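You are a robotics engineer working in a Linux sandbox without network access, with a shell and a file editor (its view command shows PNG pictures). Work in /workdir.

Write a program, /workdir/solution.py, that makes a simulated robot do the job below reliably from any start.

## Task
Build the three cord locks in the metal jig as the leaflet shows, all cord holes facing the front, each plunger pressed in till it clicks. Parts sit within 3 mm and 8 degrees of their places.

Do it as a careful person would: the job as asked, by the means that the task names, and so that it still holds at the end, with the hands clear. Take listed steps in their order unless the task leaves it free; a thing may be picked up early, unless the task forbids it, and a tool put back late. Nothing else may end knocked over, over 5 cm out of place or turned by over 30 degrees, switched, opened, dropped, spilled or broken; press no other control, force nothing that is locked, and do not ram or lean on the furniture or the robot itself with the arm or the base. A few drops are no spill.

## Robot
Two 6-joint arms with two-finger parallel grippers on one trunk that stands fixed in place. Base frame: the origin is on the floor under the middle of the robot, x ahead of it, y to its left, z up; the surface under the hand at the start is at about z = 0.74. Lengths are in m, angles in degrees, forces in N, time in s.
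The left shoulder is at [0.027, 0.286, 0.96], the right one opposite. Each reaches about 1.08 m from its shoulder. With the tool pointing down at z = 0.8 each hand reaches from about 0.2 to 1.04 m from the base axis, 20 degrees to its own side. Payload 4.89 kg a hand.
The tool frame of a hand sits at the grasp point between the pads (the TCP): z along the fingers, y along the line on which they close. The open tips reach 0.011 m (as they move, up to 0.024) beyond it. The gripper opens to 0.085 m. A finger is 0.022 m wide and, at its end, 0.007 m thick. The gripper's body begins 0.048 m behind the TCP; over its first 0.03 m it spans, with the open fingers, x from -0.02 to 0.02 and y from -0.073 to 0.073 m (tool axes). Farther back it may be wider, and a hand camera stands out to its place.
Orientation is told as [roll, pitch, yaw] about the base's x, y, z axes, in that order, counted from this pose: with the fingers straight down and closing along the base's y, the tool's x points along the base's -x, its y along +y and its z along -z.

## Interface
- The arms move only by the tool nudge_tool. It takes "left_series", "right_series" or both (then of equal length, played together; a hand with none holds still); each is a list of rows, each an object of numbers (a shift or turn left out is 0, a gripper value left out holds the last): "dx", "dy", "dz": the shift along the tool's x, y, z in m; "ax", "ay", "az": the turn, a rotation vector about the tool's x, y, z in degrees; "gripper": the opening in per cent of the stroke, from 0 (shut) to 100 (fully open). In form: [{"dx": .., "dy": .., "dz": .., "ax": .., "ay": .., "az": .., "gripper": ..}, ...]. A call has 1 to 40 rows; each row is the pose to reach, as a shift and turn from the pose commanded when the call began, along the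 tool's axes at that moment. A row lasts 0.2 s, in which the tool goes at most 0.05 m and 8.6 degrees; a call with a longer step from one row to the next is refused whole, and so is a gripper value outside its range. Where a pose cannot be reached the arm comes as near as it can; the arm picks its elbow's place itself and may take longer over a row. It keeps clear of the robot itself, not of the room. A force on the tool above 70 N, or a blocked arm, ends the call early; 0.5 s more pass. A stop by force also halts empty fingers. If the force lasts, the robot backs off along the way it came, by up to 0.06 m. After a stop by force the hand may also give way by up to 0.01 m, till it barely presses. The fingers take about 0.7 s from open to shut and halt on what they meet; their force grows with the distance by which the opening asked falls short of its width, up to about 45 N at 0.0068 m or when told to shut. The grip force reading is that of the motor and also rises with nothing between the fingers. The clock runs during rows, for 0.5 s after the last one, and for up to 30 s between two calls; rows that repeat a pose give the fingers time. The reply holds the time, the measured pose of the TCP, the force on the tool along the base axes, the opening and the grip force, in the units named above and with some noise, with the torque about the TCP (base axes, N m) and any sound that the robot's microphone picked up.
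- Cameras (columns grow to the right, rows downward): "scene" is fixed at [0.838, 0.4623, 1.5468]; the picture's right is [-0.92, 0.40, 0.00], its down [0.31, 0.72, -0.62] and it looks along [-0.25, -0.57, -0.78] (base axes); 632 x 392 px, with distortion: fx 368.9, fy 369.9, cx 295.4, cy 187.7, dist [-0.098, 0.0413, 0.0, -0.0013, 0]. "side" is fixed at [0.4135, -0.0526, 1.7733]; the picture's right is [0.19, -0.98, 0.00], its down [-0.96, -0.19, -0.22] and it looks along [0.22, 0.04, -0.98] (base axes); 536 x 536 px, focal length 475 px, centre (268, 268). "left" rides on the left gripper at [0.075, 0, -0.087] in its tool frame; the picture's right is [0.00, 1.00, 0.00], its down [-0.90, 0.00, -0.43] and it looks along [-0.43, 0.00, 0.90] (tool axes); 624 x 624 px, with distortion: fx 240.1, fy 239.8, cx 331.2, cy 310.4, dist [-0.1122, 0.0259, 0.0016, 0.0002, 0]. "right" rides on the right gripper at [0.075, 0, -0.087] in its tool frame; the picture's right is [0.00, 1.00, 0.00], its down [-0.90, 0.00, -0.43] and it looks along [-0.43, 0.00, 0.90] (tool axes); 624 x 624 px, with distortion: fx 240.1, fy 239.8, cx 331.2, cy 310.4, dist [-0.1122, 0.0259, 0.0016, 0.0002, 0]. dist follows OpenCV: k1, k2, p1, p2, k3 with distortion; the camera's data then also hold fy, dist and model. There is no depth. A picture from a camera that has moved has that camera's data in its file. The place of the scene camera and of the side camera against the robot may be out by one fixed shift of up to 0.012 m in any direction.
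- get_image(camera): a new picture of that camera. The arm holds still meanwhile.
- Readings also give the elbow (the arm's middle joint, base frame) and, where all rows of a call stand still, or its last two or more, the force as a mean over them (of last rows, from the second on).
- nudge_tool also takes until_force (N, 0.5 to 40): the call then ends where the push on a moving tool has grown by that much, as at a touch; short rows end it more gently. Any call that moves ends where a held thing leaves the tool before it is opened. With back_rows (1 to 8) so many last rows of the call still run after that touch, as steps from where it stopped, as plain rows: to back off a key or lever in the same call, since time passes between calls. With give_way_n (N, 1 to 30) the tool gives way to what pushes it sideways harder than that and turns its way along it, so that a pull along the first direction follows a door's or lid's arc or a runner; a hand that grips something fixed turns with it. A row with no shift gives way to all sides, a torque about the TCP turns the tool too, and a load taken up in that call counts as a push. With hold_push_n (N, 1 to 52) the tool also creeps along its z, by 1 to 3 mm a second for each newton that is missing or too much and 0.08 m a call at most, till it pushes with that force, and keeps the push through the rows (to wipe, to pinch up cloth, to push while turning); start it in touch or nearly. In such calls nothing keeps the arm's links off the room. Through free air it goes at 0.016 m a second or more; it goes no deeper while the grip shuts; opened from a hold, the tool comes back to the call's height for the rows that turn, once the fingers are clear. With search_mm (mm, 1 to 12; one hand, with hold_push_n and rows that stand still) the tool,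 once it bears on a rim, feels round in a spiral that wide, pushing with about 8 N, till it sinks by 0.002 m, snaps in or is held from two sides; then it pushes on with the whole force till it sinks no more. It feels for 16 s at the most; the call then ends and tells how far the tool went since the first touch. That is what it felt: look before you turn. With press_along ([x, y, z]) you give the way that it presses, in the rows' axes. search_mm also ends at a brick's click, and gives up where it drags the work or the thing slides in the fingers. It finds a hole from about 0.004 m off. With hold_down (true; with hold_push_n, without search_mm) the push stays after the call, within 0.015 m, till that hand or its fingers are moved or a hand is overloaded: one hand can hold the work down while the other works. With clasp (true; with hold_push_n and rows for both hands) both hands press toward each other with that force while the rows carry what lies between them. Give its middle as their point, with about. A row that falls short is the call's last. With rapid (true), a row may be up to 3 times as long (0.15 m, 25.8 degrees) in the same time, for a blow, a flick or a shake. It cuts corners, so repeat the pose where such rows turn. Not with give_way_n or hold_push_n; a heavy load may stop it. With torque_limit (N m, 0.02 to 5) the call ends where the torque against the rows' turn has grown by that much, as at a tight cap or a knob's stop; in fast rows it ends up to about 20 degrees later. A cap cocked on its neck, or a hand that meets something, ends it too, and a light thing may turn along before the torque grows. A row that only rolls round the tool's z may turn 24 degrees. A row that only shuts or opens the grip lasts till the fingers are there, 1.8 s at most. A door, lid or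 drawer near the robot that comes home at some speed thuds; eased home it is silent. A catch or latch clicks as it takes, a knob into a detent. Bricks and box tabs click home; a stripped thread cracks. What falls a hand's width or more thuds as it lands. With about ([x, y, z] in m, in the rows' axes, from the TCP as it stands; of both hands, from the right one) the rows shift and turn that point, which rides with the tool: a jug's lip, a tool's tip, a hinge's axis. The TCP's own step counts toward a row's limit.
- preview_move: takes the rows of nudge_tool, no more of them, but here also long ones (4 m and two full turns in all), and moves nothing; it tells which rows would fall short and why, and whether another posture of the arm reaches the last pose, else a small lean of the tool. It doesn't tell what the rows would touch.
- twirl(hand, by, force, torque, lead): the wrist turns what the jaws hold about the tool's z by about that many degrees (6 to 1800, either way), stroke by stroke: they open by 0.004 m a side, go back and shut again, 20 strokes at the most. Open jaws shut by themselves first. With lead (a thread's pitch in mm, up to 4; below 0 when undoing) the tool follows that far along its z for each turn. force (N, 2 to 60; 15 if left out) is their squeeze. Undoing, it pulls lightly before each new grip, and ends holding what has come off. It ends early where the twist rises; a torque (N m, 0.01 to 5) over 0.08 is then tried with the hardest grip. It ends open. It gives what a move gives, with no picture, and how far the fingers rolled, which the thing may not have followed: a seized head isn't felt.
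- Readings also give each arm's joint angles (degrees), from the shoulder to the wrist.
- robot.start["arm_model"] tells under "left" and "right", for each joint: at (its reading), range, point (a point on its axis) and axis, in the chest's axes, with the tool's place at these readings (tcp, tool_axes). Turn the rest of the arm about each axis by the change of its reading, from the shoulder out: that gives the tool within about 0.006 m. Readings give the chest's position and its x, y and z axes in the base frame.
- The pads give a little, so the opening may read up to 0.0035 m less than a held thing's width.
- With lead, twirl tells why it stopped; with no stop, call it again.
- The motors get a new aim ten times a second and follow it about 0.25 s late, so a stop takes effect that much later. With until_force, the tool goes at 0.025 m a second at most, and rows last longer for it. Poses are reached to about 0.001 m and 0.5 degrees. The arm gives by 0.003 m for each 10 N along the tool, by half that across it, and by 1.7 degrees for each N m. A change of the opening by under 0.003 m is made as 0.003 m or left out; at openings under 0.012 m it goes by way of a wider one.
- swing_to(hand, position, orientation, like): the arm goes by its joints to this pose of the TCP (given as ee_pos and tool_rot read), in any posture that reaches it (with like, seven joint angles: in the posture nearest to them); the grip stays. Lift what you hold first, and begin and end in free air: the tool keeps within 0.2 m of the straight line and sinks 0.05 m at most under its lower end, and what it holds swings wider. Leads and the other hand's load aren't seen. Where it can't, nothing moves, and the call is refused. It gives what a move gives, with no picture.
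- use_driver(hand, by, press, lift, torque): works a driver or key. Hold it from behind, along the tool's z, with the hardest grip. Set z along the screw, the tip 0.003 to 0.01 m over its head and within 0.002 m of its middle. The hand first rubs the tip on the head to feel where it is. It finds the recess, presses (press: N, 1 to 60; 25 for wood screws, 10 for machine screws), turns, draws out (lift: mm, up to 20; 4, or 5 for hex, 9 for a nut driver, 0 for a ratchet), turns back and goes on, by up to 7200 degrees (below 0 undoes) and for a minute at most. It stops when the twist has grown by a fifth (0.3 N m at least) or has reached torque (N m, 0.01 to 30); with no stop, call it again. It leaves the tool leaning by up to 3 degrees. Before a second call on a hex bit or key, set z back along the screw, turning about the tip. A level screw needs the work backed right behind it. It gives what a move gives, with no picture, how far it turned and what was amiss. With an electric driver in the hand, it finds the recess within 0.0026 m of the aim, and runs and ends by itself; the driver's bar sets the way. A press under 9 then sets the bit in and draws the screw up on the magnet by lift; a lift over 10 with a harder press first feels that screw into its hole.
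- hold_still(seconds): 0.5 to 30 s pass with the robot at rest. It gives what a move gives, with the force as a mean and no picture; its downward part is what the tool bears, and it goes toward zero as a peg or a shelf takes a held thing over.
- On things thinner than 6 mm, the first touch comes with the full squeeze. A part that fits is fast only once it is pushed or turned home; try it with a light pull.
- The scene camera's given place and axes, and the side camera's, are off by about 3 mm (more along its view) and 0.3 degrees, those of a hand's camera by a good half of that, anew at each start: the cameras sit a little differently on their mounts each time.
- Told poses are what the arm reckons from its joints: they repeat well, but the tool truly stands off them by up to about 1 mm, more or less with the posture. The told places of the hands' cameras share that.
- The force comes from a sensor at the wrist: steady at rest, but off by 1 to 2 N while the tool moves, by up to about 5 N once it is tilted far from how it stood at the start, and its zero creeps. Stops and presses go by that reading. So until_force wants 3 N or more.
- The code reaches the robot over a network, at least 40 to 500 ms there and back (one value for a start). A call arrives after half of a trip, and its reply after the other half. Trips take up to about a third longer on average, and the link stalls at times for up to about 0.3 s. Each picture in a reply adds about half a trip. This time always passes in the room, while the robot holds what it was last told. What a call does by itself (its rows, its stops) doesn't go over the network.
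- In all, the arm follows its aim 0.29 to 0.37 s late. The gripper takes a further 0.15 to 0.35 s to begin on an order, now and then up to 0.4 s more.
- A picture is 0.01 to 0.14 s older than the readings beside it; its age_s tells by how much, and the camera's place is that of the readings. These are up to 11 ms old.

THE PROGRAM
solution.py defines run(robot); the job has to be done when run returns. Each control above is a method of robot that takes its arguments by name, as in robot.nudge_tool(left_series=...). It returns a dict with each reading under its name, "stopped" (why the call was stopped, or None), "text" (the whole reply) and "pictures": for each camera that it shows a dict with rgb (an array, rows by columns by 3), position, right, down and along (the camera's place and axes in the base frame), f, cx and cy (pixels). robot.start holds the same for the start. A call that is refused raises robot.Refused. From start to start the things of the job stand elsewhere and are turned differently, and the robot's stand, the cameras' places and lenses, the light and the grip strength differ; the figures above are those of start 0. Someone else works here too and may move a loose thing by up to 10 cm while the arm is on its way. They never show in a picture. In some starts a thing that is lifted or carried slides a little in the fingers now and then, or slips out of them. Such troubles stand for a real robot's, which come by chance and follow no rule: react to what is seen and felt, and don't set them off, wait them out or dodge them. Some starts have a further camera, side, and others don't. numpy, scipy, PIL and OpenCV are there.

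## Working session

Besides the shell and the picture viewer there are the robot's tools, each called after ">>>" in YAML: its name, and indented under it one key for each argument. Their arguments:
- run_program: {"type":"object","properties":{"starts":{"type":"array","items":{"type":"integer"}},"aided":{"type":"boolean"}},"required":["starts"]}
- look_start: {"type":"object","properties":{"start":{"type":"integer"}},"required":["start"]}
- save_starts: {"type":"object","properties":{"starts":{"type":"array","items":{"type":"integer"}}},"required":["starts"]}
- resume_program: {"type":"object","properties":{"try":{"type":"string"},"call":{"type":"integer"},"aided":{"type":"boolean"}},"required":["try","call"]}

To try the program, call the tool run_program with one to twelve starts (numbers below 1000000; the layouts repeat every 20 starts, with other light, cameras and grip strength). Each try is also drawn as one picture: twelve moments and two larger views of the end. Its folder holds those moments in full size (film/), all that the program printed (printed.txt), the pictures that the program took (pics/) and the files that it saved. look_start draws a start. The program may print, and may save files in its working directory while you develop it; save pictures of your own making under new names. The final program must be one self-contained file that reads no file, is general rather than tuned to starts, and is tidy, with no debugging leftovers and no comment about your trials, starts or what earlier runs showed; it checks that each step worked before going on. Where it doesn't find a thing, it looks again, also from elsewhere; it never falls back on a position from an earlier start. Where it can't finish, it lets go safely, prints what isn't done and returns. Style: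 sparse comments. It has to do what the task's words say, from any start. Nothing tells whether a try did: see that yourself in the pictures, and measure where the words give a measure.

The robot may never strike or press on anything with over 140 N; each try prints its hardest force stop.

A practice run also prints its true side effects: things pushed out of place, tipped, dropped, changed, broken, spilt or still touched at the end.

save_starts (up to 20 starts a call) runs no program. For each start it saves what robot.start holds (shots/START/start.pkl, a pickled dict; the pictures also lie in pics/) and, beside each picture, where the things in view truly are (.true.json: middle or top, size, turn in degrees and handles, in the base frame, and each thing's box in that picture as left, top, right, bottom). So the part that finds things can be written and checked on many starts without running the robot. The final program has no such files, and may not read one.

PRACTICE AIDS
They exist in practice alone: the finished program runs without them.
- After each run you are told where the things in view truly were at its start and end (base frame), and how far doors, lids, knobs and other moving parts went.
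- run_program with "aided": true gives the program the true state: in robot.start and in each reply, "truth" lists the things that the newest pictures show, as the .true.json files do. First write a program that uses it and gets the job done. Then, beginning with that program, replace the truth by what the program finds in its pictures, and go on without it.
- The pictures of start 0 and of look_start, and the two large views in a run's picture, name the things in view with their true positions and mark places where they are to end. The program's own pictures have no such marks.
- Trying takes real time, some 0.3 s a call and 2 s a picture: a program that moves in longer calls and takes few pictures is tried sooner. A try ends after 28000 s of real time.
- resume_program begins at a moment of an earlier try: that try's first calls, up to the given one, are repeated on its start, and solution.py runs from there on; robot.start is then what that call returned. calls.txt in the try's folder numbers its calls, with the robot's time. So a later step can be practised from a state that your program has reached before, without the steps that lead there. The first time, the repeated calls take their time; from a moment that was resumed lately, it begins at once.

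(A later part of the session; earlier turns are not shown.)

```bash
cd /workdir; cat src/45_measure.py src/50_scene.py
```

```text
ASKEW_LIMIT = 36.0
COIL_RADIUS = 5.3 * MM


def hole_match(view, part, directions, back):
    """Least-squares sums for a cord hole along each direction: dark in the front wall, or bright in the back wall."""
    radius = BORE_RADIUS if back else part.shape[0, 0]
    eye = view.origin - part.centre
    spokes = part.spokes(np.linspace(-66, 66, 45) + 180 * back, eye)[:, None]
    levels = np.arange(-5.5, 5.6, 0.5)[:, None] * MM
    wall = radius * spokes + (HOLE_LEVEL[part.kind] + levels) * part.axis
    ray = unit(wall - eye)
    facing = abs((ray * spokes).sum(-1, keepdims=True))
    to_top = (part.shape[-1, 2 if back else 1] - wall @ part.axis) / (ray @ part.axis)
    aside = np.linalg.norm(np.cross(wall + ray * to_top[..., None], part.axis), axis=-1)
    bare = aside < BORE_RADIUS - 0.7 * MM if back else (aside > part.radius + 0.5 * MM) | (part.kind == "barrel")
    use = bare & view.framed(part.centre + wall) & (facing[..., 0] > 0.15)
    if use.sum() < 50:
        return np.zeros((2, len(directions)))

    def inside(points):
        off = np.hypot(points @ np.cross(part.axis, directions).T, (points @ part.axis - HOLE_LEVEL[part.kind])[:, None])
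        return ramp(off, HOLE_RADIUS + 0.5 * MM, HOLE_RADIUS - 0.5 * MM)

    deep = inside(wall[use]) * ((0.1 if back else 0.6) + inside((wall + ray * WALL / facing)[use]))
    column, row = np.nonzero(use)
    shading = np.c_[np.eye(len(spokes))[column], row, row ** 2]
    pattern = (deep - shading @ np.linalg.lstsq(shading, deep, rcond=None)[0]) * (1 if back else -1)
    weight = facing[use][:, 0] / np.linalg.norm(eye) * 0.1
    shade = np.log(sample(view.rgb, view.project(part.centre + wall[use])).mean(-1) + 8)
    shade -= shading @ np.linalg.lstsq(shading, shade, rcond=None)[0]
    return np.array([(weight * shade) @ pattern, weight @ pattern ** 2])


def find_hole(views, part, slack=0.0):
    """The part with its cord hole's direction and shifted along its axis to match it, and how clear the hole is."""
    angles, best = np.arange(0.0, 180, 2), (-np.inf, None)
    for shift in np.arange(-slack, slack + 0.1 * MM, 0.5 * MM):
        trial = part.moved(np.eye(3), shift * part.axis)
        match, norm = sum(hole_match(view, trial, trial.spokes(angles), back)
                          for view in views for back in range(1 + (part.kind == "barrel")))
        score = match / np.sqrt(norm + 10)
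        at = score.argmax()
        if score[at] > best[0]:
            before, peak, after = score.take([at - 1, at, at + 1], mode="wrap")
            trial.hole = trial.spokes(angles[at] + (before - after) / min(before - 2 * peak + after, -1e-9))
            best = peak, trial
    return best[::-1]


def hollow(views, part):
    """How much darker than its rim the barrel's front end is; half-way if no view shows that end."""
    end, spokes = part.centre + part.half * part.axis, part.spokes(np.arange(0, 360, 15))
    depths, weights = [], []
    for view in views:
        facing = unit(view.origin - end) @ part.axis
        if facing > 0.25 and view.framed(end):
            inner, rim = (np.median(sample(view.rgb, view.project(end + np.multiply.outer(radii, spokes) * MM)).mean(-1))
                          for radii in ([2, 4, 5.5], [8.6, 9.2]))
            depths.append(1 - inner / rim)
            weights.append(facing ** 2)
    return np.average(depths, weights=weights) if depths else 0.22


def recognise_plastic(views, rough, floors):
    guess = match_shape(views, list(attitudes(rough.colour, rough.centre, floors)), 14 * MM)
    if guess is None:
        return None
    part, agreement = fit_outline(views, guess, np.r_[4 * MM, 4 * MM, 0.2 * MM, 0.002, 0.002, 0.2])
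    if len(floors) > 1:
        free, better = fit_outline(views, guess, np.r_[[4 * MM] * 3, [0.3] * 3])
        if min(abs(free.tilt - tilt) for tilt in (0, LYING_TILT[free.kind], 180)) > 8:
            part, agreement = free, better
    if distinct(views, part) + agreement < 0.9:
        return None
    if part.kind == "barrel":
        flipped = Part(part.kind, part.colour, part.centre, -part.axis, brim=part.brim)
        part = max(part, flipped, key=lambda end: hollow(views, end))
    if part.standing:
        part.hole = find_hole(views, part, 1 * MM)[0].hole
    return part


def grip_line(view, pose):
    """Where along the tool's y the picture shows the middle between the fingers."""
    step = 0.1 * MM
    across, down = np.arange(-260, 261)[:, None] * step, np.arange(-26, 0, 0.5)[:, None, None] * MM
    shade = sample(blur(view.grey, 0.6), view.project(pose.tip + (across * [0, 1, 0] + down * UP + [PAD, 0, 0]) @ pose.axes.T))
    edges = np.sqrt(abs(ndimage.gaussian_filter(shade, 2, order=(0, 1))))
    edges -= edges.mean(1, keepdims=True)
    mirror = cv2.matchTemplate(edges, np.ascontiguousarray(edges[:, -51:49:-1]), cv2.TM_CCORR)[0]
    return (mirror.argmax() - 50) * step / 2


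def in_hand(view, pose, held):
    """The held part as a picture shows it, or None if its cord hole cannot be made out."""
    held = held.moved(np.eye(3), [0, grip_line(view, pose) - held.centre[1], 0])
    if held.kind == "spring":
        return held
    seen, clarity = find_hole([view], pose.give(held), 4 * MM)
    seen = pose.take(seen)
    if clarity < 0.65 or abs(askew(seen)) > ASKEW_LIMIT:
        return None
    if abs(askew(seen) - askew(held)) < 6:
        seen.hole = unit(2 * seen.hole + held.hole * np.sign(held.hole @ seen.hole))
    return seen


def askew(held):
    """How far a held part's cord hole points to the left of the hand's own heading."""
    return 0.0 if held.hole is None else wrap(bearing(tool_axes([0, 0, 0]) @ held.hole), 180)


def coil_in_bore(view, barrel):
    """Whether a picture from above shows the bright arcs of a coil down in the barrel."""
    radii = np.arange(3.0, 7.3, 0.25) * MM
    coil = barrel.centre + 1 * MM * UP + radii[:, None, None] * barrel.spokes(np.arange(0, 360, 4))
    shade = ndimage.uniform_filter1d(sample(view.rgb, view.project(coil)).mean(-1), 3, mode="wrap")
    ridge = shade - np.maximum(np.minimum.accumulate(shade), np.minimum.accumulate(shade[::-1])[::-1])
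    return np.sort(ridge[abs(radii - COIL_RADIUS) < 1.2 * MM].max(0))[-12:].mean() > 30


def spring_from_above(view, floor):
    """The spring near that spot of its floor: a ring round a calm middle if it stands, a striped patch if it lies."""
    step = 0.4 * MM
    grid = plane(floor + 9 * MM * UP, 0.03, step)
    uv, seen = view.locate(grid)
    shade = np.log(sample(view.grey, uv) + 10)
    slopes = np.stack([ndimage.gaussian_filter(shade, 1.0, order) for order in ((1, 0), (0, 1))], -1)
    slopes -= ndimage.gaussian_filter(slopes, (4, 4, 0))
    busy = np.float32(np.sqrt(np.linalg.norm(slopes, axis=-1)) * seen)
    offsets = plane(np.zeros(3), 13 * MM, step) / MM
    radius, sectors = np.linalg.norm(offsets, axis=-1), bearing(offsets.T).T // 60 % 6

    def mean(mask):
        return cv2.filter2D(busy, -1, np.float32(mask / mask.sum()))

    def top(score, middle, reach):
        cell = np.where(np.linalg.norm((grid - middle)[..., :2], axis=-1) < reach, score, -1).argmax()
        return grid.reshape(-1, 3)[cell], score.flat[cell]

    ring = abs(radius - COIL_RADIUS / MM) < 1.4
    weakest = np.min([mean(ring & (sectors == k)) for k in range(6)], 0)
    spot, score = top((weakest + mean(radius < 7.2)) / 2 - mean((radius > 9.5) & (radius < 12.5)), floor, 0.017)
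    if score < 0.06:
        return None
    core, whole = (slopes[np.linalg.norm(grid - spot, axis=-1) < reach * MM] for reach in (3.0, 6.5))
    if (core ** 2).mean() < 0.7 * (whole ** 2).mean():
        spot, _ = top(mean(ring) - mean(radius < 3.5) / 2 - mean(abs(radius - 8) < 1) / 2, spot, 3 * MM)
        return Part("spring", None, spot - 2 * MM * UP)
    axis = np.r_[np.linalg.eigh(whole.T @ whole)[1][:, 1], 0]
    along, across = abs(offsets @ axis), abs(offsets @ np.cross(UP, axis))
    body = (along < 7.5) & (across < 6)
    spot, _ = top(mean(body) - mean((along < 10) & (across < 8.5) & ~body), spot, 4 * MM)
    return Part("spring", None, spot - 3 * MM * UP, axis)


def recognise_spring(views, rough, floors):
    steepest = max(views, key=lambda view: unit(view.origin - rough.centre)[2])
    springs = filter(None, (spring_from_above(steepest, np.r_[rough.centre[:2], level]) for level, sunk in floors if not sunk))
    return max(springs, key=lambda spring: distinct(views, spring), default=None)


def still_there(view, part):
    """Whether a picture shows the part's patch, or else its edges, at its place."""
    patch = match_shape([view], [part], 6 * MM)
    if patch and np.linalg.norm(patch.centre - part.centre) < 3.5 * MM:
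        return True
    if part.kind == "spring":
        return distinct([view], part) > 0.35
    edges, agreement = fit_outline([view], part, np.r_[4 * MM, 4 * MM, 0.2 * MM, [0.002] * 3])
    return agreement > 0.5 and np.linalg.norm(edges.centre - part.centre) < 2 * MM


def identify(views, rough, floors):
    """The part of that colour, or the spring, that the views show near a rough one, the last view too; or None."""
    part = views and (recognise_spring if rough.kind == "spring" else recognise_plastic)(views, rough, floors)
    return part if part and distinct(views, part) > 0.3 and still_there(views[-1], part) else None
# ---------------------------------------------------------------- the scene

BLOCK_HEIGHT, RECESS_DEPTH, CLUTTER_HEIGHT = 12 * MM, 4 * MM, 32 * MM
LEAFLET_LEAN = np.radians(25)
CELL = 2.5 * MM


def disc(radius):
    return cv2.getStructuringElement(cv2.MORPH_ELLIPSE, (2 * round(radius / CELL) + 1,) * 2)


def grow(mask, radius):
    return cv2.dilate(np.uint8(mask), disc(radius)) > 0


def shrink(mask, radius):
    return ~grow(~mask, radius)


def peaks(score, least, most):
    """Cells of the highest few tops, at least 2 cm apart."""
    score, found = score.copy(), []
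    while score.max() > least and len(found) < most:
        at = np.unravel_index(score.argmax(), score.shape)
        found.append(at)
        cv2.circle(score, (int(at[1]), int(at[0])), round(0.02 / CELL), 0, -1)
    return found


class Scene:
    """What stands on the table: heights to keep clear of, and the loose parts."""

    def __init__(self, views, jig, earlier=None):
        self.jig = jig
        self.table = jig.origin[2] - JIG_HEIGHT
        self.grid = plane(jig.place([0, 0, -JIG_HEIGHT]), 0.52, CELL)[60:-40]
        local = jig.local(self.grid)
        table, mat, wood, lines, count = vote(views, ("table", "mat", "wood", "lines"), self.grid)
        block = vote(views, ["wood"], self.grid + BLOCK_HEIGHT * UP)[0] > 0.55
        self.block = grow(shrink(ndimage.binary_fill_holes(shrink(grow(block, 0.01), 0.01)), 0.012), 0.012)
        known = grow(self.block | (mat > 0.5), 0.012) | on_jig(local, 0.012)
        self.leaflet = self.behind_lines((lines > 0.45) & ~known & (local[..., 0] > 0.08))
        self.floor = self.table + np.maximum(self.block * BLOCK_HEIGHT, on_jig(local) * JIG_HEIGHT)
        self.open = (count >= 2) & ~grow(self.leaflet, 8 * MM) & (abs(local[..., :2]) < [0.34, 0.47]).all(-1)
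        self.parts = self.find_plastic(views)
        self.parts += self.find_springs(views, known, earlier)
        clutter = (table + mat + wood < 0.3) & ~self.block & ~on_jig(local, 0.01)
        for part in self.parts:
            clutter &= np.linalg.norm((self.grid - part.centre)[..., :2], axis=-1) > 0.024
        self.gaps = [(height, self.gap_to(mask)) for height, mask in (
            (BLOCK_HEIGHT, self.block), (JIG_HEIGHT, on_jig(local)), (CLUTTER_HEIGHT, shrink(clutter, CELL)))]
        self.leaflet_gap = self.gap_to(self.leaflet)

    @staticmethod
    def behind_lines(lines):
        """All that lies behind a long straight foot line across the table."""
        mask = np.zeros(lines.shape, np.uint8)
        for slope in np.arange(-14, 15):
            stick = cv2.line(np.zeros((29, 45), np.uint8), (0, 14 - slope), (44, 14 + slope), 1)
            mask |= cv2.morphologyEx(np.uint8(lines), cv2.MORPH_OPEN, stick, borderValue=0)
        for row in range(1, len(mask)):
            mask[row] |= ndimage.maximum_filter1d(mask[row - 1], 1 if row % 5 else 3)
        return mask > 0

    @staticmethod
    def gap_to(mask):
        return np.minimum(cv2.distanceTransform(np.uint8(~mask), cv2.DIST_L2, 5), 1000) * CELL

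    def at(self, image, points):
        return sample(np.float32(image), ((points - self.grid[0, 0]) / CELL)[..., 1::-1])

    def floors(self, spot):
        """Where a part near this spot may rest: each a level, and the depth of a recess or pocket in it."""
        near = self.at(self.floor - self.table, plane(spot, 0.02, 0.005))
        floors = [(0.0, 0.0)] * int(near.min() < 1 * MM)
        if near.max() > 14 * MM:
            at_pocket = any(np.linalg.norm((spot - self.jig.pocket(colour))[:2]) < 0.022 for colour in POCKETS)
            floors += [(JIG_HEIGHT, 0.0)] + [(JIG_HEIGHT, POCKET_DEPTH)] * at_pocket
        elif near.max() > 1 * MM:
            floors += [(BLOCK_HEIGHT, 0.0), (BLOCK_HEIGHT, RECESS_DEPTH)]
        return np.array(floors) + [self.table, 0.0]

    def find_plastic(self, views):
        votes = np.max([vote(views, POCKETS, self.grid + h * UP)[:3] for h in (0.01, 0.02, 0.03)], 0)
        parts = []
        for colour, share in zip(POCKETS, votes):
            score = (blur(share, 1.5) - 0.8 * blur(share, 10)) * self.open
            for cell in peaks(score, 0.22, 5):
                spot = self.grid[cell]
                part = match_shape(views, list(attitudes(colour, spot, self.floors(spot))), 14 * MM)
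                if part and distinct(views, part) > 0.5 and not self.near(part.centre, 0.018, parts):
                    parts.append(part)
        return parts

    def find_springs(self, views, busy, earlier):
        """Patches of wire on the bare table; then, on the jig and the blocks, such as were not there at first."""
        wire, calm, count = vote(views, ("wire", "calm"), self.grid + 7 * MM * UP)
        share = blur(wire * count / (calm * count + 0.7), 1.2)
        score = share - 0.8 * cv2.dilate(share, disc(0.024) - np.pad(disc(0.017), 3))
        spots = self.grid + (self.floor - self.table + 7 * MM)[..., None] * UP
        grain = blur(vote(views, ["lines"], spots)[0], 1.2)
        self.first_grain = earlier.at(earlier.first_grain, self.grid) if earlier else grain
        springs = []
        for cell in peaks(score * self.open, 0.25, 6) + peaks((grain - self.first_grain) * self.open * busy, 0.3, 12):
            if not self.near(spots[cell], 0.017, self.parts + springs):
                springs.append(Part("spring", None, spots[cell]))
        return springs

    def near(self, spot, reach, parts=None):
        return [part for part in (self.parts if parts is None else parts)
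                if np.linalg.norm((part.centre - spot)[:2]) < reach]

    def room(self, points, radii=0.0, ignore=None):
        """The gap between each ball and the nearest thing on the table."""
        height = points[..., 2] - self.table
        upright = points - np.maximum(height, 0)[..., None] * np.tan(LEAFLET_LEAN) * self.jig.axes[:, 0]
        gap = self.at(self.leaflet_gap, upright) * np.cos(LEAFLET_LEAN)
        for top, gaps in self.gaps:
            gap = np.minimum(gap, np.hypot(self.at(gaps, points), np.maximum(height - top, 0)))
        for part in self.parts:
            if part is not ignore:
                along = (points - part.centre) @ part.axis
                across = np.linalg.norm(np.cross(points - part.centre, part.axis), axis=-1)
                gap = np.minimum(gap, np.hypot(np.maximum(abs(along) - part.half, 0), np.maximum(across - part.radius, 0)))
        return gap - radii
```

```bash
cd /workdir; cat src/60_arm.py src/70_hands.py
```

```text
# ---------------------------------------------------------------- the arms

FINGER, STROKE, PAD = 24 * MM, 85 * MM, 11 * MM
YAW_LIMIT, FULL_STRETCH = 115.0, 0.808


class Pose:
    """A hand's place: the point between the shut fingertips, the yaw, and the lean toward the camera's side."""

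    def __init__(self, tip, yaw, lean=0.0):
        self.tip, self.yaw, self.lean = np.array(tip, float), float(yaw), float(lean)
        self.axes = tool_axes([0, -lean, yaw])

    def raised(self, by):
        return Pose(self.tip + by * UP, self.yaw, self.lean)

    def steps_to(self, other, length, angle):
        swing = np.hypot(other.yaw - self.yaw, other.lean - self.lean)
        travel = np.linalg.norm(other.tip - self.tip) + FINGER * np.radians(abs(other.lean - self.lean))
        return int(max(travel / length, swing / angle)) + 1

    def toward(self, other, share):
        return Pose(*(a + share * (b - a) for a, b in zip((self.tip, self.yaw, self.lean), (other.tip, other.yaw, other.lean))))

    def take(self, part):
        return part.moved(self.axes.T, -self.tip @ self.axes)

    def give(self, held):
        return held.moved(self.axes, self.tip)

    def bringing(self, point, target):
        """The same attitude, with this point of the hand at the target."""
        return Pose(target - self.axes @ point, self.yaw, self.lean)


def hand_balls(opening):
    """The gripper and its camera as balls (x, y, z, radius) about the fingertips."""
    gap = opening / MM / 2
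    side = [(x, gap + 3.5, z, 4.5) for x in (-7.5, 0, 7.5) for z in (-4, -12, -20)]
    side += [(-5, gap + 11, -32, 10), (5, gap + 11, -32, 10), (0, gap + 17, -47, 15), (0, 50, -72, 23), (0, 50, -95, 23)]
    middle = [(0, 0, -95, 25), (0, 0, -125, 42), (0, 0, -165, 42), (0, 0, -210, 45), (0, 0, -266, 60), (80, 0, -122, 22)]
    return np.array(side + [(x, -y, z, r) for x, y, z, r in side] + middle) * MM


class Arm:
    def __init__(self, robot, side):
        self.robot, self.side, self.sign = robot, side, 1 if side == "left" else -1
        model = robot.start["arm_model"][side]
        self.base = robot.start["chest position"] + np.array(model["point"][0]) @ robot.start["chest axes"]
        self.mount, self.white, self.jig = np.zeros(6), None, None
        self.held, self.clicked = None, False
        self.read(robot.start)

    def read(self, reply):
        rpy = reply[self.side + "_tool_rot"]
        self.tcp, self.axes = np.array(reply[self.side + "_ee_pos"]), tool_axes(rpy)
        self.pose = Pose(self.tcp + FINGER * self.axes[:, 2], rpy[2], -rpy[1])
        self.pose.axes = self.axes
        self.width = reply[self.side + "_width"]

    def wrist(self, pose):
        """Where the forearm ends."""
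        joint = pose.tip - 0.266 * pose.axes[:, 2]
        span = (joint - self.base)[:2]
        outward = heading(bearing(span) + self.sign * np.degrees(np.arcsin(min(1, 0.134 / np.linalg.norm(span)))))
        across = np.cross(UP, outward)
        return joint - 0.1 * unit(np.cross(pose.axes[:, 2], across)) + self.sign * 0.134 * across

    def stretch(self, pose):
        return np.linalg.norm(self.wrist(pose) - self.base)

    def reaches(self, pose):
        return abs(pose.yaw) <= YAW_LIMIT and 0.25 < self.stretch(pose) < FULL_STRETCH

    def route(self, start, goal):
        """The corners and the poses of a way that bends toward the shoulder where it would be out of reach."""
        middle = start.toward(goal, 0.5)
        limit = max(FULL_STRETCH, self.stretch(start), self.stretch(goal)) + 1 * MM
        for bend in np.arange(0, 0.2, 0.02):
            corners = [start, self.drawn_in(middle, bend), goal] if bend else [start, goal]
            way = [a.toward(b, share) for a, b in zip(corners, corners[1:])
                   for share in np.linspace(0, 1, a.steps_to(b, 8 * MM, 5.0) + 1)]
            if max(map(self.stretch, way)) < limit:
                break
        return corners, way

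    def drawn_in(self, pose, by):
        return Pose(pose.tip + by * unit((self.base - pose.tip) * [1, 1, 0]), pose.yaw, pose.lean)

    def balls(self, poses, opening):
        """The hand, the wrist and a held part in these poses, as middles and radii of balls."""
        balls = hand_balls(opening)
        if self.held:
            balls = np.r_[balls, np.pad(np.concatenate(self.held.rims(6)), ((0, 0), (0, 1)))]
        points = np.array([np.r_[pose.tip + balls[:, :3] @ pose.axes.T, [self.wrist(pose)]] for pose in poses])
        return points, np.r_[balls[:, 3], 0.05]

    def room(self, scene, poses, opening, ignore=None):
        return scene.room(*self.balls(poses, opening), ignore).min()

    def play(self, poses, opening=None, **options):
        rows = []
        for pose in poses:
            shift = (pose.tip - FINGER * pose.axes[:, 2] - self.tcp) @ self.axes
            swing = Rotation.from_matrix(self.axes.T @ pose.axes).as_rotvec(degrees=True)
            rows.append(dict(zip(("dx", "dy", "dz", "ax", "ay", "az"), map(float, np.r_[shift, swing]))))
            if opening is not None:
                rows[-1]["gripper"] = float(100 * min(opening / STROKE, 1))
        try:
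            reply = self.robot.nudge_tool(**{self.side + "_series": rows}, **options)
        except self.robot.Refused as refusal:
            raise Trouble(f"the {self.side} arm refused a move ({refusal})") from None
        self.read(reply)
        self.clicked |= any(sound in str(reply.get("heard")) for sound in ("snap", "click"))
        if self.held and ("left the tool" in str(reply["stopped"]) or self.width < self.held.radius):
            name, self.held = self.held.name, None
            raise Trouble(f"the {name} slipped out of the fingers")
        return reply

    def follow(self, *goals, opening=None, within=8 * MM):
        """Eases through the goals in free air."""
        path, last = [], self.pose
        for goal in goals:
            count = last.steps_to(goal, 0.018 if self.held else 0.028, 5.2)
            shares = np.arange(1, count + 1) / count
            path += [last.toward(goal, s * s * (3 - 2 * s)) for s in shares] + [goal]
            last = goal
        for first in range(0, len(path), 40):
            if self.play(path[first:first + 40], opening)["stopped"]:
                raise Trouble(f"the {self.side} arm was stopped on its way")
        if np.linalg.norm(self.pose.tip - last.tip) > within:
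            raise Trouble(f"the {self.side} arm fell short")

    def rise(self, by):
        self.follow(self.pose.raised(by), within=by)

    def settle(self, goal):
        for _ in range(3):
            if np.linalg.norm((self.pose.tip - goal.tip)[:2]) < 0.4 * MM and self.pose.steps_to(goal, 1.5 * MM, 0.6) == 1:
                return
            self.follow(goal)

    def feel_down(self, goal, force=5.0, step=2 * MM):
        """Goes to the goal till the tool touches; gives the reply."""
        start, count = self.pose, min(self.pose.steps_to(goal, step, 2.0), 39)
        return self.play([start.toward(goal, (k + 1) / count) for k in range(count)] + [goal], until_force=force)

    def grip(self, opening):
        self.play([self.pose] * 3, opening)

    def picture(self):
        return self.robot.get_image(camera=self.side)["pictures"][self.side]

    def look(self):
        return View(self.picture(), self.mount, self.white, self.jig)
# ---------------------------------------------------------------- moving parts about

GRIP_DEPTH = {"barrel": 14 * MM, "plunger": 10 * MM, "spring": 7 * MM}
GRIP_OPENING = {"barrel": 0.0, "plunger": 0.0, "spring": 8.5 * MM}
TURN_GRIP = {"barrel": 8 * MM, "plunger": 4.5 * MM, "spring": 3 * MM}
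PLAY = 16 * MM
ASIDE = [0, -2.5, 2.5, -5, 5, -7.5, 7.5]
# Stances for close pictures: cost, lean, and how far the fingertips are past the spot.
OBLIQUE = [(0, 35, 0.03), (15, 20, 0.0), (30, 35, -0.03), (35, 0, -0.03), (50, 20, -0.06)]
OVERHEAD = [(0, 0, 0.075), (40, -20, 0.035), (60, 0, 0.045)]


def crowding(room):
    """A cost, in degrees of yaw, for passing close to things."""
    return 40 * max(0.0, 1 - room / (9 * MM)) + 400 * max(0.0, 1 - room / (3 * MM))


def top_grasps(part):
    """Upright hands on the part, each with a cost and the width that it grips; best with the cord hole in view."""
    if abs(part.axis[2]) > 0.98:
        tip = part.centre + (part.half - GRIP_DEPTH[part.kind]) * UP
        best = 0.0 if part.hole is None else wrap(bearing(part.hole), 180)
        for yaw in best + np.arange(-210, 211, 6):
            off = 0.0 if part.hole is None else abs(wrap(yaw - best, 180))
            for aside in ASIDE if part.kind == "spring" else [0]:
                yield off + 0.1 * abs(yaw) + 8 * abs(aside), Pose(tip + aside * MM * heading(yaw), yaw), 2 * part.radius
        return
    middle = part.centre + 6 * MM * part.axis * (part.kind == "plunger")
    deepest = max(middle[2] - 8 * MM, part.lowest + 2.5 * MM)
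    for rise, aside in product([0, 2] if part.kind == "spring" else [0, 4, 7.5, 10.5], ASIDE):
        cost = rise ** 2 + 8 * abs(aside)
        for yaw in bearing(part.axis) + np.arange(-180, 181, 180):
            tip = np.r_[middle[:2], deepest + rise * MM] + aside * MM * heading(yaw)
            yield cost + 0.1 * abs(yaw), Pose(tip, yaw), 2 * part.radius
        if abs(part.axis[2]) < 0.2 and rise < 8:
            for yaw, skew in product(bearing(part.axis) + np.arange(-270, 271, 180), (0, -10, 10)):
                tip = np.r_[part.centre[:2], deepest + rise * MM] + aside * MM * heading(yaw)
                yield cost + 60 + 3 * abs(skew), Pose(tip, yaw + skew), 2 * part.half


def turning_grasps(part):
    """Leaning hands from which a turn stands a lying part up or lays an inverted one down.

    The hand leans less toward its camera than away from it.
    """
    if part.tilt > 170:
        ways = [(UP, -heading(yaw), yaw, 90.0, part.shape[0, 0]) for yaw in range(-180, 180, 15)]
    else:
        ends = [end for end in [part.axis, -part.axis][:1 + (part.kind == "spring")] if -0.15 < end[2] < 0.999]
        ways = [(end, unit(UP - end[2] * end), bearing(-end), np.degrees(np.arccos(end[2])), part.radius) for end in ends]
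    for end, side, yaw, swing, radius in ways:
        corner = part.centre + (part.half - TURN_GRIP[part.kind]) * end - (radius - 2 * MM) * side
        for way in (1, -1):
            pose = Pose(corner, wrap(yaw + 90 - 90 * way), way * swing / 2 - 7)
            pose.tip += PAD * np.sign(pose.axes[:, 0] @ side) * pose.axes[:, 0]
            yield 0.1 * abs(pose.yaw), pose, 2 * radius


def resting_lean(held):
    """The hand's lean at which the held part comes to stand, or else to lie."""
    rests = {0: 0, LYING_TILT[held.kind]: 8, 180: 0 if held.kind == "spring" else 16}

    def cost(lean):
        tilt = Pose(np.zeros(3), 0, lean).give(held).tilt
        return min(abs(tilt - rest) + extra for rest, extra in rests.items()) + 0.05 * abs(lean)
    return min(range(-57, 47), key=cost)


class Hands:
    """Both arms over the table: looking, picking up and putting down."""

    def __init__(self, robot):
        self.arms = [Arm(robot, "left"), Arm(robot, "right")]
        self.arm, self.scene, self.misses = None, None, []

    def use(self, arm):
        for other in self.arms:
            if other is not arm and self.arm in (other, None):
                self.park(other)
        self.arm = arm

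    def park(self, arm):
        self.travel(Pose([0.45, 0.45 * arm.sign, TABLE + 0.24], 0), STROKE, arm)

    def travel(self, goal, opening=None, arm=None):
        """Goes over to the goal, as low as the things on the way allow; over all loose parts if the way is long."""
        arm = arm or self.arm
        start, widest = arm.pose, max(arm.width, opening or 0)
        lowest = min(start.tip[2], goal.tip[2])
        if np.linalg.norm((goal.tip - start.tip)[:2]) > 0.06:
            points, radii = arm.balls([start, goal], widest)
            lowest = max(lowest, TABLE + 0.04 + (np.array([[start.tip[2]], [goal.tip[2]]]) - points[..., 2] + radii).max())
        for level in lowest + np.arange(0, 0.25, 0.008):
            corners, way = arm.route(*(pose.raised(max(0, level - pose.tip[2])) for pose in (start, goal)))
            if self.scene is None or arm.room(self.scene, way, widest) > 7.5 * MM:
                break
        if level - start.tip[2] > 1 * MM and opening is not None and abs(opening - arm.width) > 3 * MM:
            arm.rise(level - start.tip[2])
        corners = [pose for pose in corners if all(pose.steps_to(end, 2.5 * MM, 1.0) > 1 for end in (arm.pose, goal))]
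        arm.follow(*corners, goal, opening=opening)

    def set_up(self):
        """Finds the jig and calibrates each hand's camera on it."""
        for arm in self.arms:
            self.use(arm)
            for x, y, yaw in ((0.54, 0.1, 0), (0.62, 0.0, 0), (0.5, 0.22, -15), (0.48, -0.1, 10), (0.62, 0.25, 0)):
                self.travel(Pose([x, y * arm.sign, TABLE + 0.2], yaw * arm.sign, 15), STROKE)
                view = arm.look()
                score, jig = spot_jig(view)
                if score > 0.55 and self.calibrate(view, jig):
                    break
            else:
                raise Trouble("the jig was not found")

    def calibrate(self, first, jig):
        arm, views = self.arm, [first]
        jig, _, agreement = calibrate(views, jig)
        if agreement < 0.6:
            return False
        for ahead, height, yaw, lean in ((0.0, 0.09, 0, 0), (0.03, 0.05, 65, 0), (0.01, 0.05, 0, 25),
                                         (0.02, 0.05, 0, -12), (0.03, 0.05, -65, 0)):
            yaw = jig.yaw + yaw * arm.sign
            pose = Pose(jig.origin + ahead * heading(yaw) + height * UP, yaw, lean)
            while not arm.reaches(pose):
                pose = arm.drawn_in(pose, 0.01)
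            self.travel(pose)
            views.append(arm.look())
        jig, mount, agreement = calibrate(views, jig)
        if agreement > 0.7:
            arm.jig, arm.mount, arm.white = jig, mount, table_colour(views, jig)
        return agreement > 0.7

    def survey(self, shift=0.0):
        """Looks over the whole work area with both cameras."""
        views = []
        for arm in sorted(self.arms, key=lambda arm: arm is not self.arm):
            self.use(arm)
            for x, y, lean in ((-0.08, -0.03, 0), (0.07, 0.03, 20), (0.07, 0.17, 20), (0.07, 0.32, 20), (-0.06, 0.33, 0), (-0.08, 0.17, 0)):
                spot = arm.jig.place([x - abs(shift), (y + shift) * arm.sign, 0.125])
                self.travel(Pose(spot, arm.jig.yaw, lean), STROKE)
                views.append(arm.look())
        self.scene = Scene(views, self.arm.jig, self.scene)

    def vantage(self, spot, yaw=0.0, above=False):
        """A list with a close picture of the spot, a low one from about that side or one from above; or empty."""
        arm, options = self.arm, []
        for cost, lean, ahead in OVERHEAD if above else OBLIQUE:
            for swing in range(-105, 106, 15) if above else range(-30, 31, 15):
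                for height in np.arange(0.03, 0.13, 0.01):
                    pose = Pose(spot + ahead * heading(yaw + swing) + height * UP, yaw + swing, lean)
                    if arm.reaches(pose.raised(0.02)) and arm.room(self.scene, [pose], STROKE) > 12 * MM:
                        options.append((cost + height / MM + abs(swing) * (0.4 if above else 1.5), pose))
                        break
        if not options:
            return []
        self.travel(min(options, key=lambda option: option[0])[1], STROKE)
        return [arm.look()]

    def examine(self, rough, views=None):
        """The part near that place as close pictures show it, or None; the scene is brought up to date."""
        if views is None and rough.kind == "spring":
            views = self.vantage(rough.centre) + self.vantage(rough.centre, above=True)
        elif views is None:
            side = 1 if self.arm.pose.yaw > 0 else -1
            views = [view for yaw in (55, 0, -55) for view in self.vantage(rough.centre, yaw * side)]
        lift = self.arm.jig.origin[2] - self.scene.jig.origin[2]
        part = identify(views, rough, self.scene.floors(rough.centre) + [lift, 0.0])
        self.scene.parts = [part] * bool(part) + [p for p in self.scene.parts if p is not rough]
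        return part, views

    def choose(self, part, grasps, least=0.0):
        """The best grasp that the working arm reaches, as pose and opening; or None."""
        options = []
        for cost, pose, width in grasps:
            cost += 300 * sum(abs(wrap(pose.yaw - miss.yaw, 180)) < 15 and np.linalg.norm(pose.tip - miss.tip) < 6 * MM
                              for miss in self.misses)
            if self.arm.reaches(pose) and self.arm.reaches(pose.raised(0.04)):
                shut = self.arm.room(self.scene, [pose], width, part)
                for play, extra in ((PLAY, 0), (PLAY / 2, 12)):
                    room = min(shut, self.arm.room(self.scene, [pose, pose.raised(0.02)], width + play, part))
                    if room > least:
                        options.append((cost + extra + crowding(room), (pose, width + play)))
        return min(options, key=lambda option: option[0])[1] if options else None

    def pick(self, part, views, grasps, least=-3 * MM):
        """Takes the part after a last look."""
        arm = self.arm
        grasp = self.choose(part, grasps(part), least)
        if grasp is None:
            raise Trouble(f"the fingers have no room at the {part.name}")
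        self.misses.append(grasp[0])
        over = grasp[0].raised(0.03)
        while arm.room(self.scene, [over], STROKE) < 9 * MM and over.tip[2] < TABLE + 0.15:
            over = over.raised(0.005)
        self.travel(over, STROKE)
        seen, _ = self.examine(part, views + [arm.look()])
        if not seen or seen.kind != part.kind or abs(seen.tilt - part.tilt) > 30:
            raise Trouble(f"the {part.name} is no longer as it was")
        self.misses.pop()
        alike = [g for g in grasps(seen) if abs(g[1].yaw - over.yaw) < 25 and abs(g[1].lean - over.lean) < 25]
        pose, opening = self.choose(seen, alike, least - 2 * MM) or (None, None)
        if pose is None:
            raise Trouble(f"the fingers have no room at the {part.name}")
        arm.follow(pose.raised(over.tip[2] - pose.tip[2]))
        self.grasp(seen, pose, opening)

    def grasp(self, part, pose, opening):
        """Goes down from above the pose and shuts the fingers on the part."""
        arm = self.arm
        arm.grip(opening)
        self.misses.append(pose)
        if arm.feel_down(pose, 6.0, 3 * MM)["stopped"]:
            raise Trouble(f"the fingers met something at the {part.name}")
        arm.grip(GRIP_OPENING[part.kind])
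        if not 2 * part.shape[0, 0] - 4 * MM < arm.width < opening - PLAY / 2 + 3 * MM:
            raise Trouble(f"the fingers did not close on the {part.name}")
        self.misses.pop()
        self.scene.parts = [other for other in self.scene.parts if other is not part]
        arm.held = arm.pose.take(part)
        arm.held.centre[1] = 0.0

    def release(self):
        arm = self.arm
        part, arm.held = arm.pose.give(arm.held), None
        arm.grip(arm.width + 10 * MM)
        self.scene.parts.insert(0, part)
        arm.rise(0.03)
        return part

    def put_down(self, suits=lambda part: True):
        """Sets the held part on a free spot in front of the jig."""
        arm, scene, lean = self.arm, self.scene, resting_lean(self.arm.held)
        spots = plane(arm.jig.place([-0.16, 0, -JIG_HEIGHT]), 0.24, 0.02)[7:-7].reshape(-1, 3)
        free = scene.room(spots)
        cost = np.linalg.norm(spots - arm.pose.tip, axis=1) - 6 * np.minimum(free, 0.07)
        for spot in spots[np.argsort(cost)[:120]]:
            for yaw in sorted(range(-90, 91, 30), key=lambda yaw: abs(yaw - arm.pose.yaw) + abs(yaw)):
                pose = Pose(spot, yaw, lean).bringing(arm.held.centre, spot)
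                pose = pose.raised(spot[2] - min(pose.give(arm.held).lowest, pose.tip[2] - PAD * abs(pose.axes[2, 0])))
                if (arm.reaches(pose) and arm.reaches(pose.raised(0.05))
                        and arm.room(scene, [pose], arm.width + PLAY) > 12 * MM and suits(pose.give(arm.held))):
                    arm.rise(0.015)
                    self.travel(pose.raised(0.012))
                    arm.feel_down(pose.raised(-3 * MM), 4.0, 1.5 * MM)
                    return self.release()
        raise Trouble("no free spot on the table")
```

```bash
cd /workdir; cat src/80_job.py
```

```text
# ---------------------------------------------------------------- the job

BARREL_LENGTH = 33 * MM
MIDDLE_LEVEL = {"barrel": 16.5 * MM, "spring": 11 * MM, "plunger": 33 * MM}
MOUTH_LEVEL = {"barrel": POCKET_DEPTH, "spring": BARREL_LENGTH, "plunger": BARREL_LENGTH}
SHOWS_FROM = {"barrel": 13 * MM, "spring": BARREL_LENGTH, "plunger": 42 * MM}
WAY_IN = {"barrel": POCKET_DEPTH, "spring": 7 * MM, "plunger": 15 * MM}
STEPS = [(kind, colour) for kind in ("barrel", "spring", "plunger") for colour in POCKETS]


class Job(Hands):
    def __init__(self, robot):
        super().__init__(robot)
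        self.done, self.pressed, self.unsure = [], {}, False
        self.seats = {colour: np.array([0, y, -POCKET_DEPTH]) for colour, y in POCKETS.items()}

    def seat(self, colour):
        """The middle of that barrel's foot in its pocket."""
        return self.arm.jig.place(self.seats[colour])

    def built(self, kind, colour):
        seat = self.seat(colour)
        return Part(kind, colour, seat + MIDDLE_LEVEL[kind] * UP, brim=seat[2] + SHOWS_FROM[kind])

    def loose(self):
        seats = [self.seat(colour) for _, colour in self.done]
        return [part for part in self.scene.parts if all(np.linalg.norm((part.centre - seat)[:2]) > 0.012 for seat in seats)]

    def note_built(self):
        self.scene.parts = self.loose() + [self.built(*step) for step in self.done]

    def take_arm_for(self, spot, stay=False):
        if not (stay and self.arm.reaches(Pose(spot + 0.08 * UP, 0))):
            self.use(min(self.arms, key=lambda arm: max(np.linalg.norm(arm.base - spot), 0.78) - 0.001 * (arm is self.arm)))

    def find(self, kind, colour):
        """A loose part of that sort as seen from close by, with the pictures."""
        colour = None if kind == "spring" else colour
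        for rough in sorted((part for part in self.loose() if part.colour == colour), key=lambda part: part.kind != kind):
            self.take_arm_for(rough.centre)
            part, views = self.examine(rough)
            if part and part.kind == kind:
                return part, views
        raise Trouble(f"no loose {colour or 'steel'} {kind} was found")

    def stand_up(self, part, views):
        """Turns the part toward upright, or first carries it to where there is room for that."""
        if self.choose(part, turning_grasps(part), 4 * MM):
            self.pick(part, views, turning_grasps, 2 * MM)
            self.put_down()
        else:
            self.pick(part, views, top_grasps)
            self.put_down(lambda part: part.standing or self.choose(part, turning_grasps(part), 10 * MM))

    def upright_at(self, foot):
        """The pose that stands the held part on that point with its cord hole to the front."""
        held = self.arm.held
        return Pose(foot, self.arm.jig.yaw - askew(held)).bringing(held.foot, foot)

    def line_up(self, foot):
        """Hovers there till a picture shows the part sitting in the fingers as reckoned."""
        arm = self.arm
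        arm.rise(0.015)
        self.travel(self.upright_at(foot))
        for _ in range(4):
            seen = in_hand(arm.look(), arm.pose, arm.held)
            if seen is None:
                break
            arm.held = seen
            goal = self.upright_at(foot)
            steady = arm.pose.steps_to(goal, 1.5 * MM, 4.0) == 1
            arm.settle(goal)
            if steady:
                return True
        return False

    def fetch(self, kind, colour, foot):
        """Ends with the part upright in a hand, its foot at that point of the jig and its cord hole to the front."""
        for _ in range(8):
            part, views = self.find(kind, colour)
            if not part.standing or kind == "spring" and part.lowest > self.scene.table + 6 * MM:
                self.stand_up(part, views)
                continue
            self.pick(part, views, top_grasps)
            arm, other = sorted(self.arms, key=lambda arm: arm is not self.arm)
            if not arm.reaches(Pose(arm.jig.place(foot) + 0.04 * UP, 0)):
                self.put_down(lambda part: np.linalg.norm(other.base - part.centre) < np.linalg.norm(arm.base - part.centre))
            elif abs(askew(arm.held)) > 45 or not self.line_up(arm.jig.place(foot)):
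                self.put_down()
            else:
                return
        raise Trouble(f"the {part.name} could not be taken the right way round")

    def insert(self, mouth, depth):
        """Lowers the held part into an opening till it touches, and feels about if it lands on the rim."""
        arm = self.arm
        arm.feel_down(self.upright_at(mouth - (depth + 3 * MM) * UP), 5.0, 1.5 * MM)
        if mouth[2] - arm.pose.give(arm.held).foot[2] < depth / 2:
            arm.play([arm.pose] * 2, hold_push_n=8, search_mm=5)
            if mouth[2] - arm.pose.give(arm.held).foot[2] < depth / 2:
                raise Trouble(f"the {arm.held.name} did not go in")

    def press_again(self, colour):
        """Presses on the plunger's head with shut fingers."""
        arm = self.arm
        head = Pose(self.seat(colour) + (MIDDLE_LEVEL["plunger"] + 15 * MM) * UP, arm.pose.yaw)
        arm.grip(0.0)
        arm.follow(head.raised(0.01))
        for force in (25.0, 40.0):
            if not arm.clicked:
                arm.feel_down(head.raised(-0.025), force, 1 * MM)
        arm.rise(0.025)

    def install(self, kind, colour):
        mouth = self.seats[colour] + MOUTH_LEVEL[kind] * UP
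        self.fetch(kind, colour, mouth + 8 * MM * UP)
        arm = self.arm
        arm.clicked = False
        self.insert(arm.jig.place(mouth), WAY_IN[kind])
        if kind == "plunger":
            arm.feel_down(arm.pose.raised(-0.02), 20.0, 1 * MM)
            self.pressed[colour] = arm.clicked
        self.release()
        if kind == "plunger" and not arm.clicked:
            self.press_again(colour)
            self.pressed[colour] = arm.clicked

    def in_place(self, kind, colour, tolerance):
        """Whether close pictures show the part where it belongs; a barrel's cord hole within the tolerance."""
        self.take_arm_for(self.seat(colour), stay=True)
        jig, spot = self.arm.jig, self.seat(colour) + 0.02 * UP
        views = self.vantage(spot) + self.vantage(spot, above=True)
        if len(views) < 2:
            raise Trouble(f"there is no clear view of the {colour} pocket")
        barrel = self.built("barrel", colour)
        goal = self.built(kind, colour) if kind == "plunger" else barrel
        seen, agreement = fit_outline(views, goal, np.r_[2 * MM, 2 * MM, 3 * MM, 0.002, 0.002, 0.002])
        if agreement < 0.25 or abs(seen.centre - goal.centre).max() > 3 * MM:
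            return False
        if kind == "plunger":
            return hollow(views[1:], barrel) < 0.15
        if kind == "spring":
            if not coil_in_bore(views[1], seen):
                again = self.vantage(spot, -np.copysign(60, self.arm.pose.yaw), above=True)
                if not (again and coil_in_bore(again[0], seen)):
                    return False
        else:
            seen, clarity = find_hole(views[:1], seen, 1 * MM)
            if hollow(views, seen) < 0.25 or clarity < 1.5 or abs(wrap(bearing(seen.hole) - jig.yaw, 180)) > tolerance:
                return False
        pocket = np.array([0, POCKETS[colour]])
        self.seats[colour][:2] = pocket + np.clip(jig.local(seen.centre)[:2] - pocket, -1 * MM, 1 * MM)
        return True

    def take_out(self, colour):
        """Moves a plunger that fell into its barrel to the table, where its cord hole can be seen."""
        plunger = self.built("plunger", colour)
        pose = Pose(plunger.centre + (plunger.half - GRIP_DEPTH["plunger"]) * UP, 0)
        self.travel(pose.raised(0.03), STROKE)
        self.grasp(plunger, pose, 2 * plunger.radius + PLAY)
        self.arm.rise(0.025)
        self.put_down()

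    def let_go(self):
        """Frees the working hand; what it holds goes onto the table."""
        arm = self.arm
        if arm.held:
            arm.rise(0.02)
            self.put_down()
        else:
            arm.grip(arm.width + 10 * MM)
            arm.rise(0.03)

    def work_on(self, kind, colour):
        """Tries a step till it is seen to be done; after a mishap it looks the table over from other places."""
        for attempt, shift in enumerate((0.0, 0.0, 0.04, -0.04, 0.0, 0.07, -0.07)):
            tolerance = min(3.0 + attempt, 6.0)
            try:
                if attempt:
                    self.let_go()
                if attempt or self.scene is None:
                    self.survey(shift)
                    self.note_built()
                if (attempt or kind == "spring" and self.unsure) and self.in_place(kind, colour, tolerance):
                    if kind != "plunger" or colour in self.pressed:
                        return self.pressed.get(colour, True)
                    self.take_out(colour)
                self.install(kind, colour)
                if self.in_place(kind, colour, tolerance):
                    return self.pressed.get(colour, True)
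                print(f"The {colour} lock's {kind} does not sit right; looking again.")
            except Trouble as trouble:
                self.unsure |= kind == "spring"
                print(f"At the {colour} lock's {kind}, {trouble}; looking again.")
        return False

    def build(self):
        self.set_up()
        for kind, colour in STEPS:
            earlier = STEPS[:STEPS.index((kind, colour))]
            if all(step in self.done for step in earlier if step[1] == colour) and self.work_on(kind, colour):
                self.done.append((kind, colour))
                self.note_built()

    def withdraw(self):
        for _ in range(3):
            try:
                self.let_go()
                return self.park(self.arm)
            except Trouble as trouble:
                print(f"While withdrawing, {trouble}.")


def run(robot):
    job = Job(robot)
    try:
        job.build()
    except Trouble as trouble:
        print(f"Stopping: {trouble}.")
    finally:
        job.withdraw()
        left = [f"{kind} of the {colour} lock" for kind, colour in STEPS if (kind, colour) not in job.done]
        print("Not done: " + ", ".join(left) + "." if left else "All three cord locks are built.")
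```

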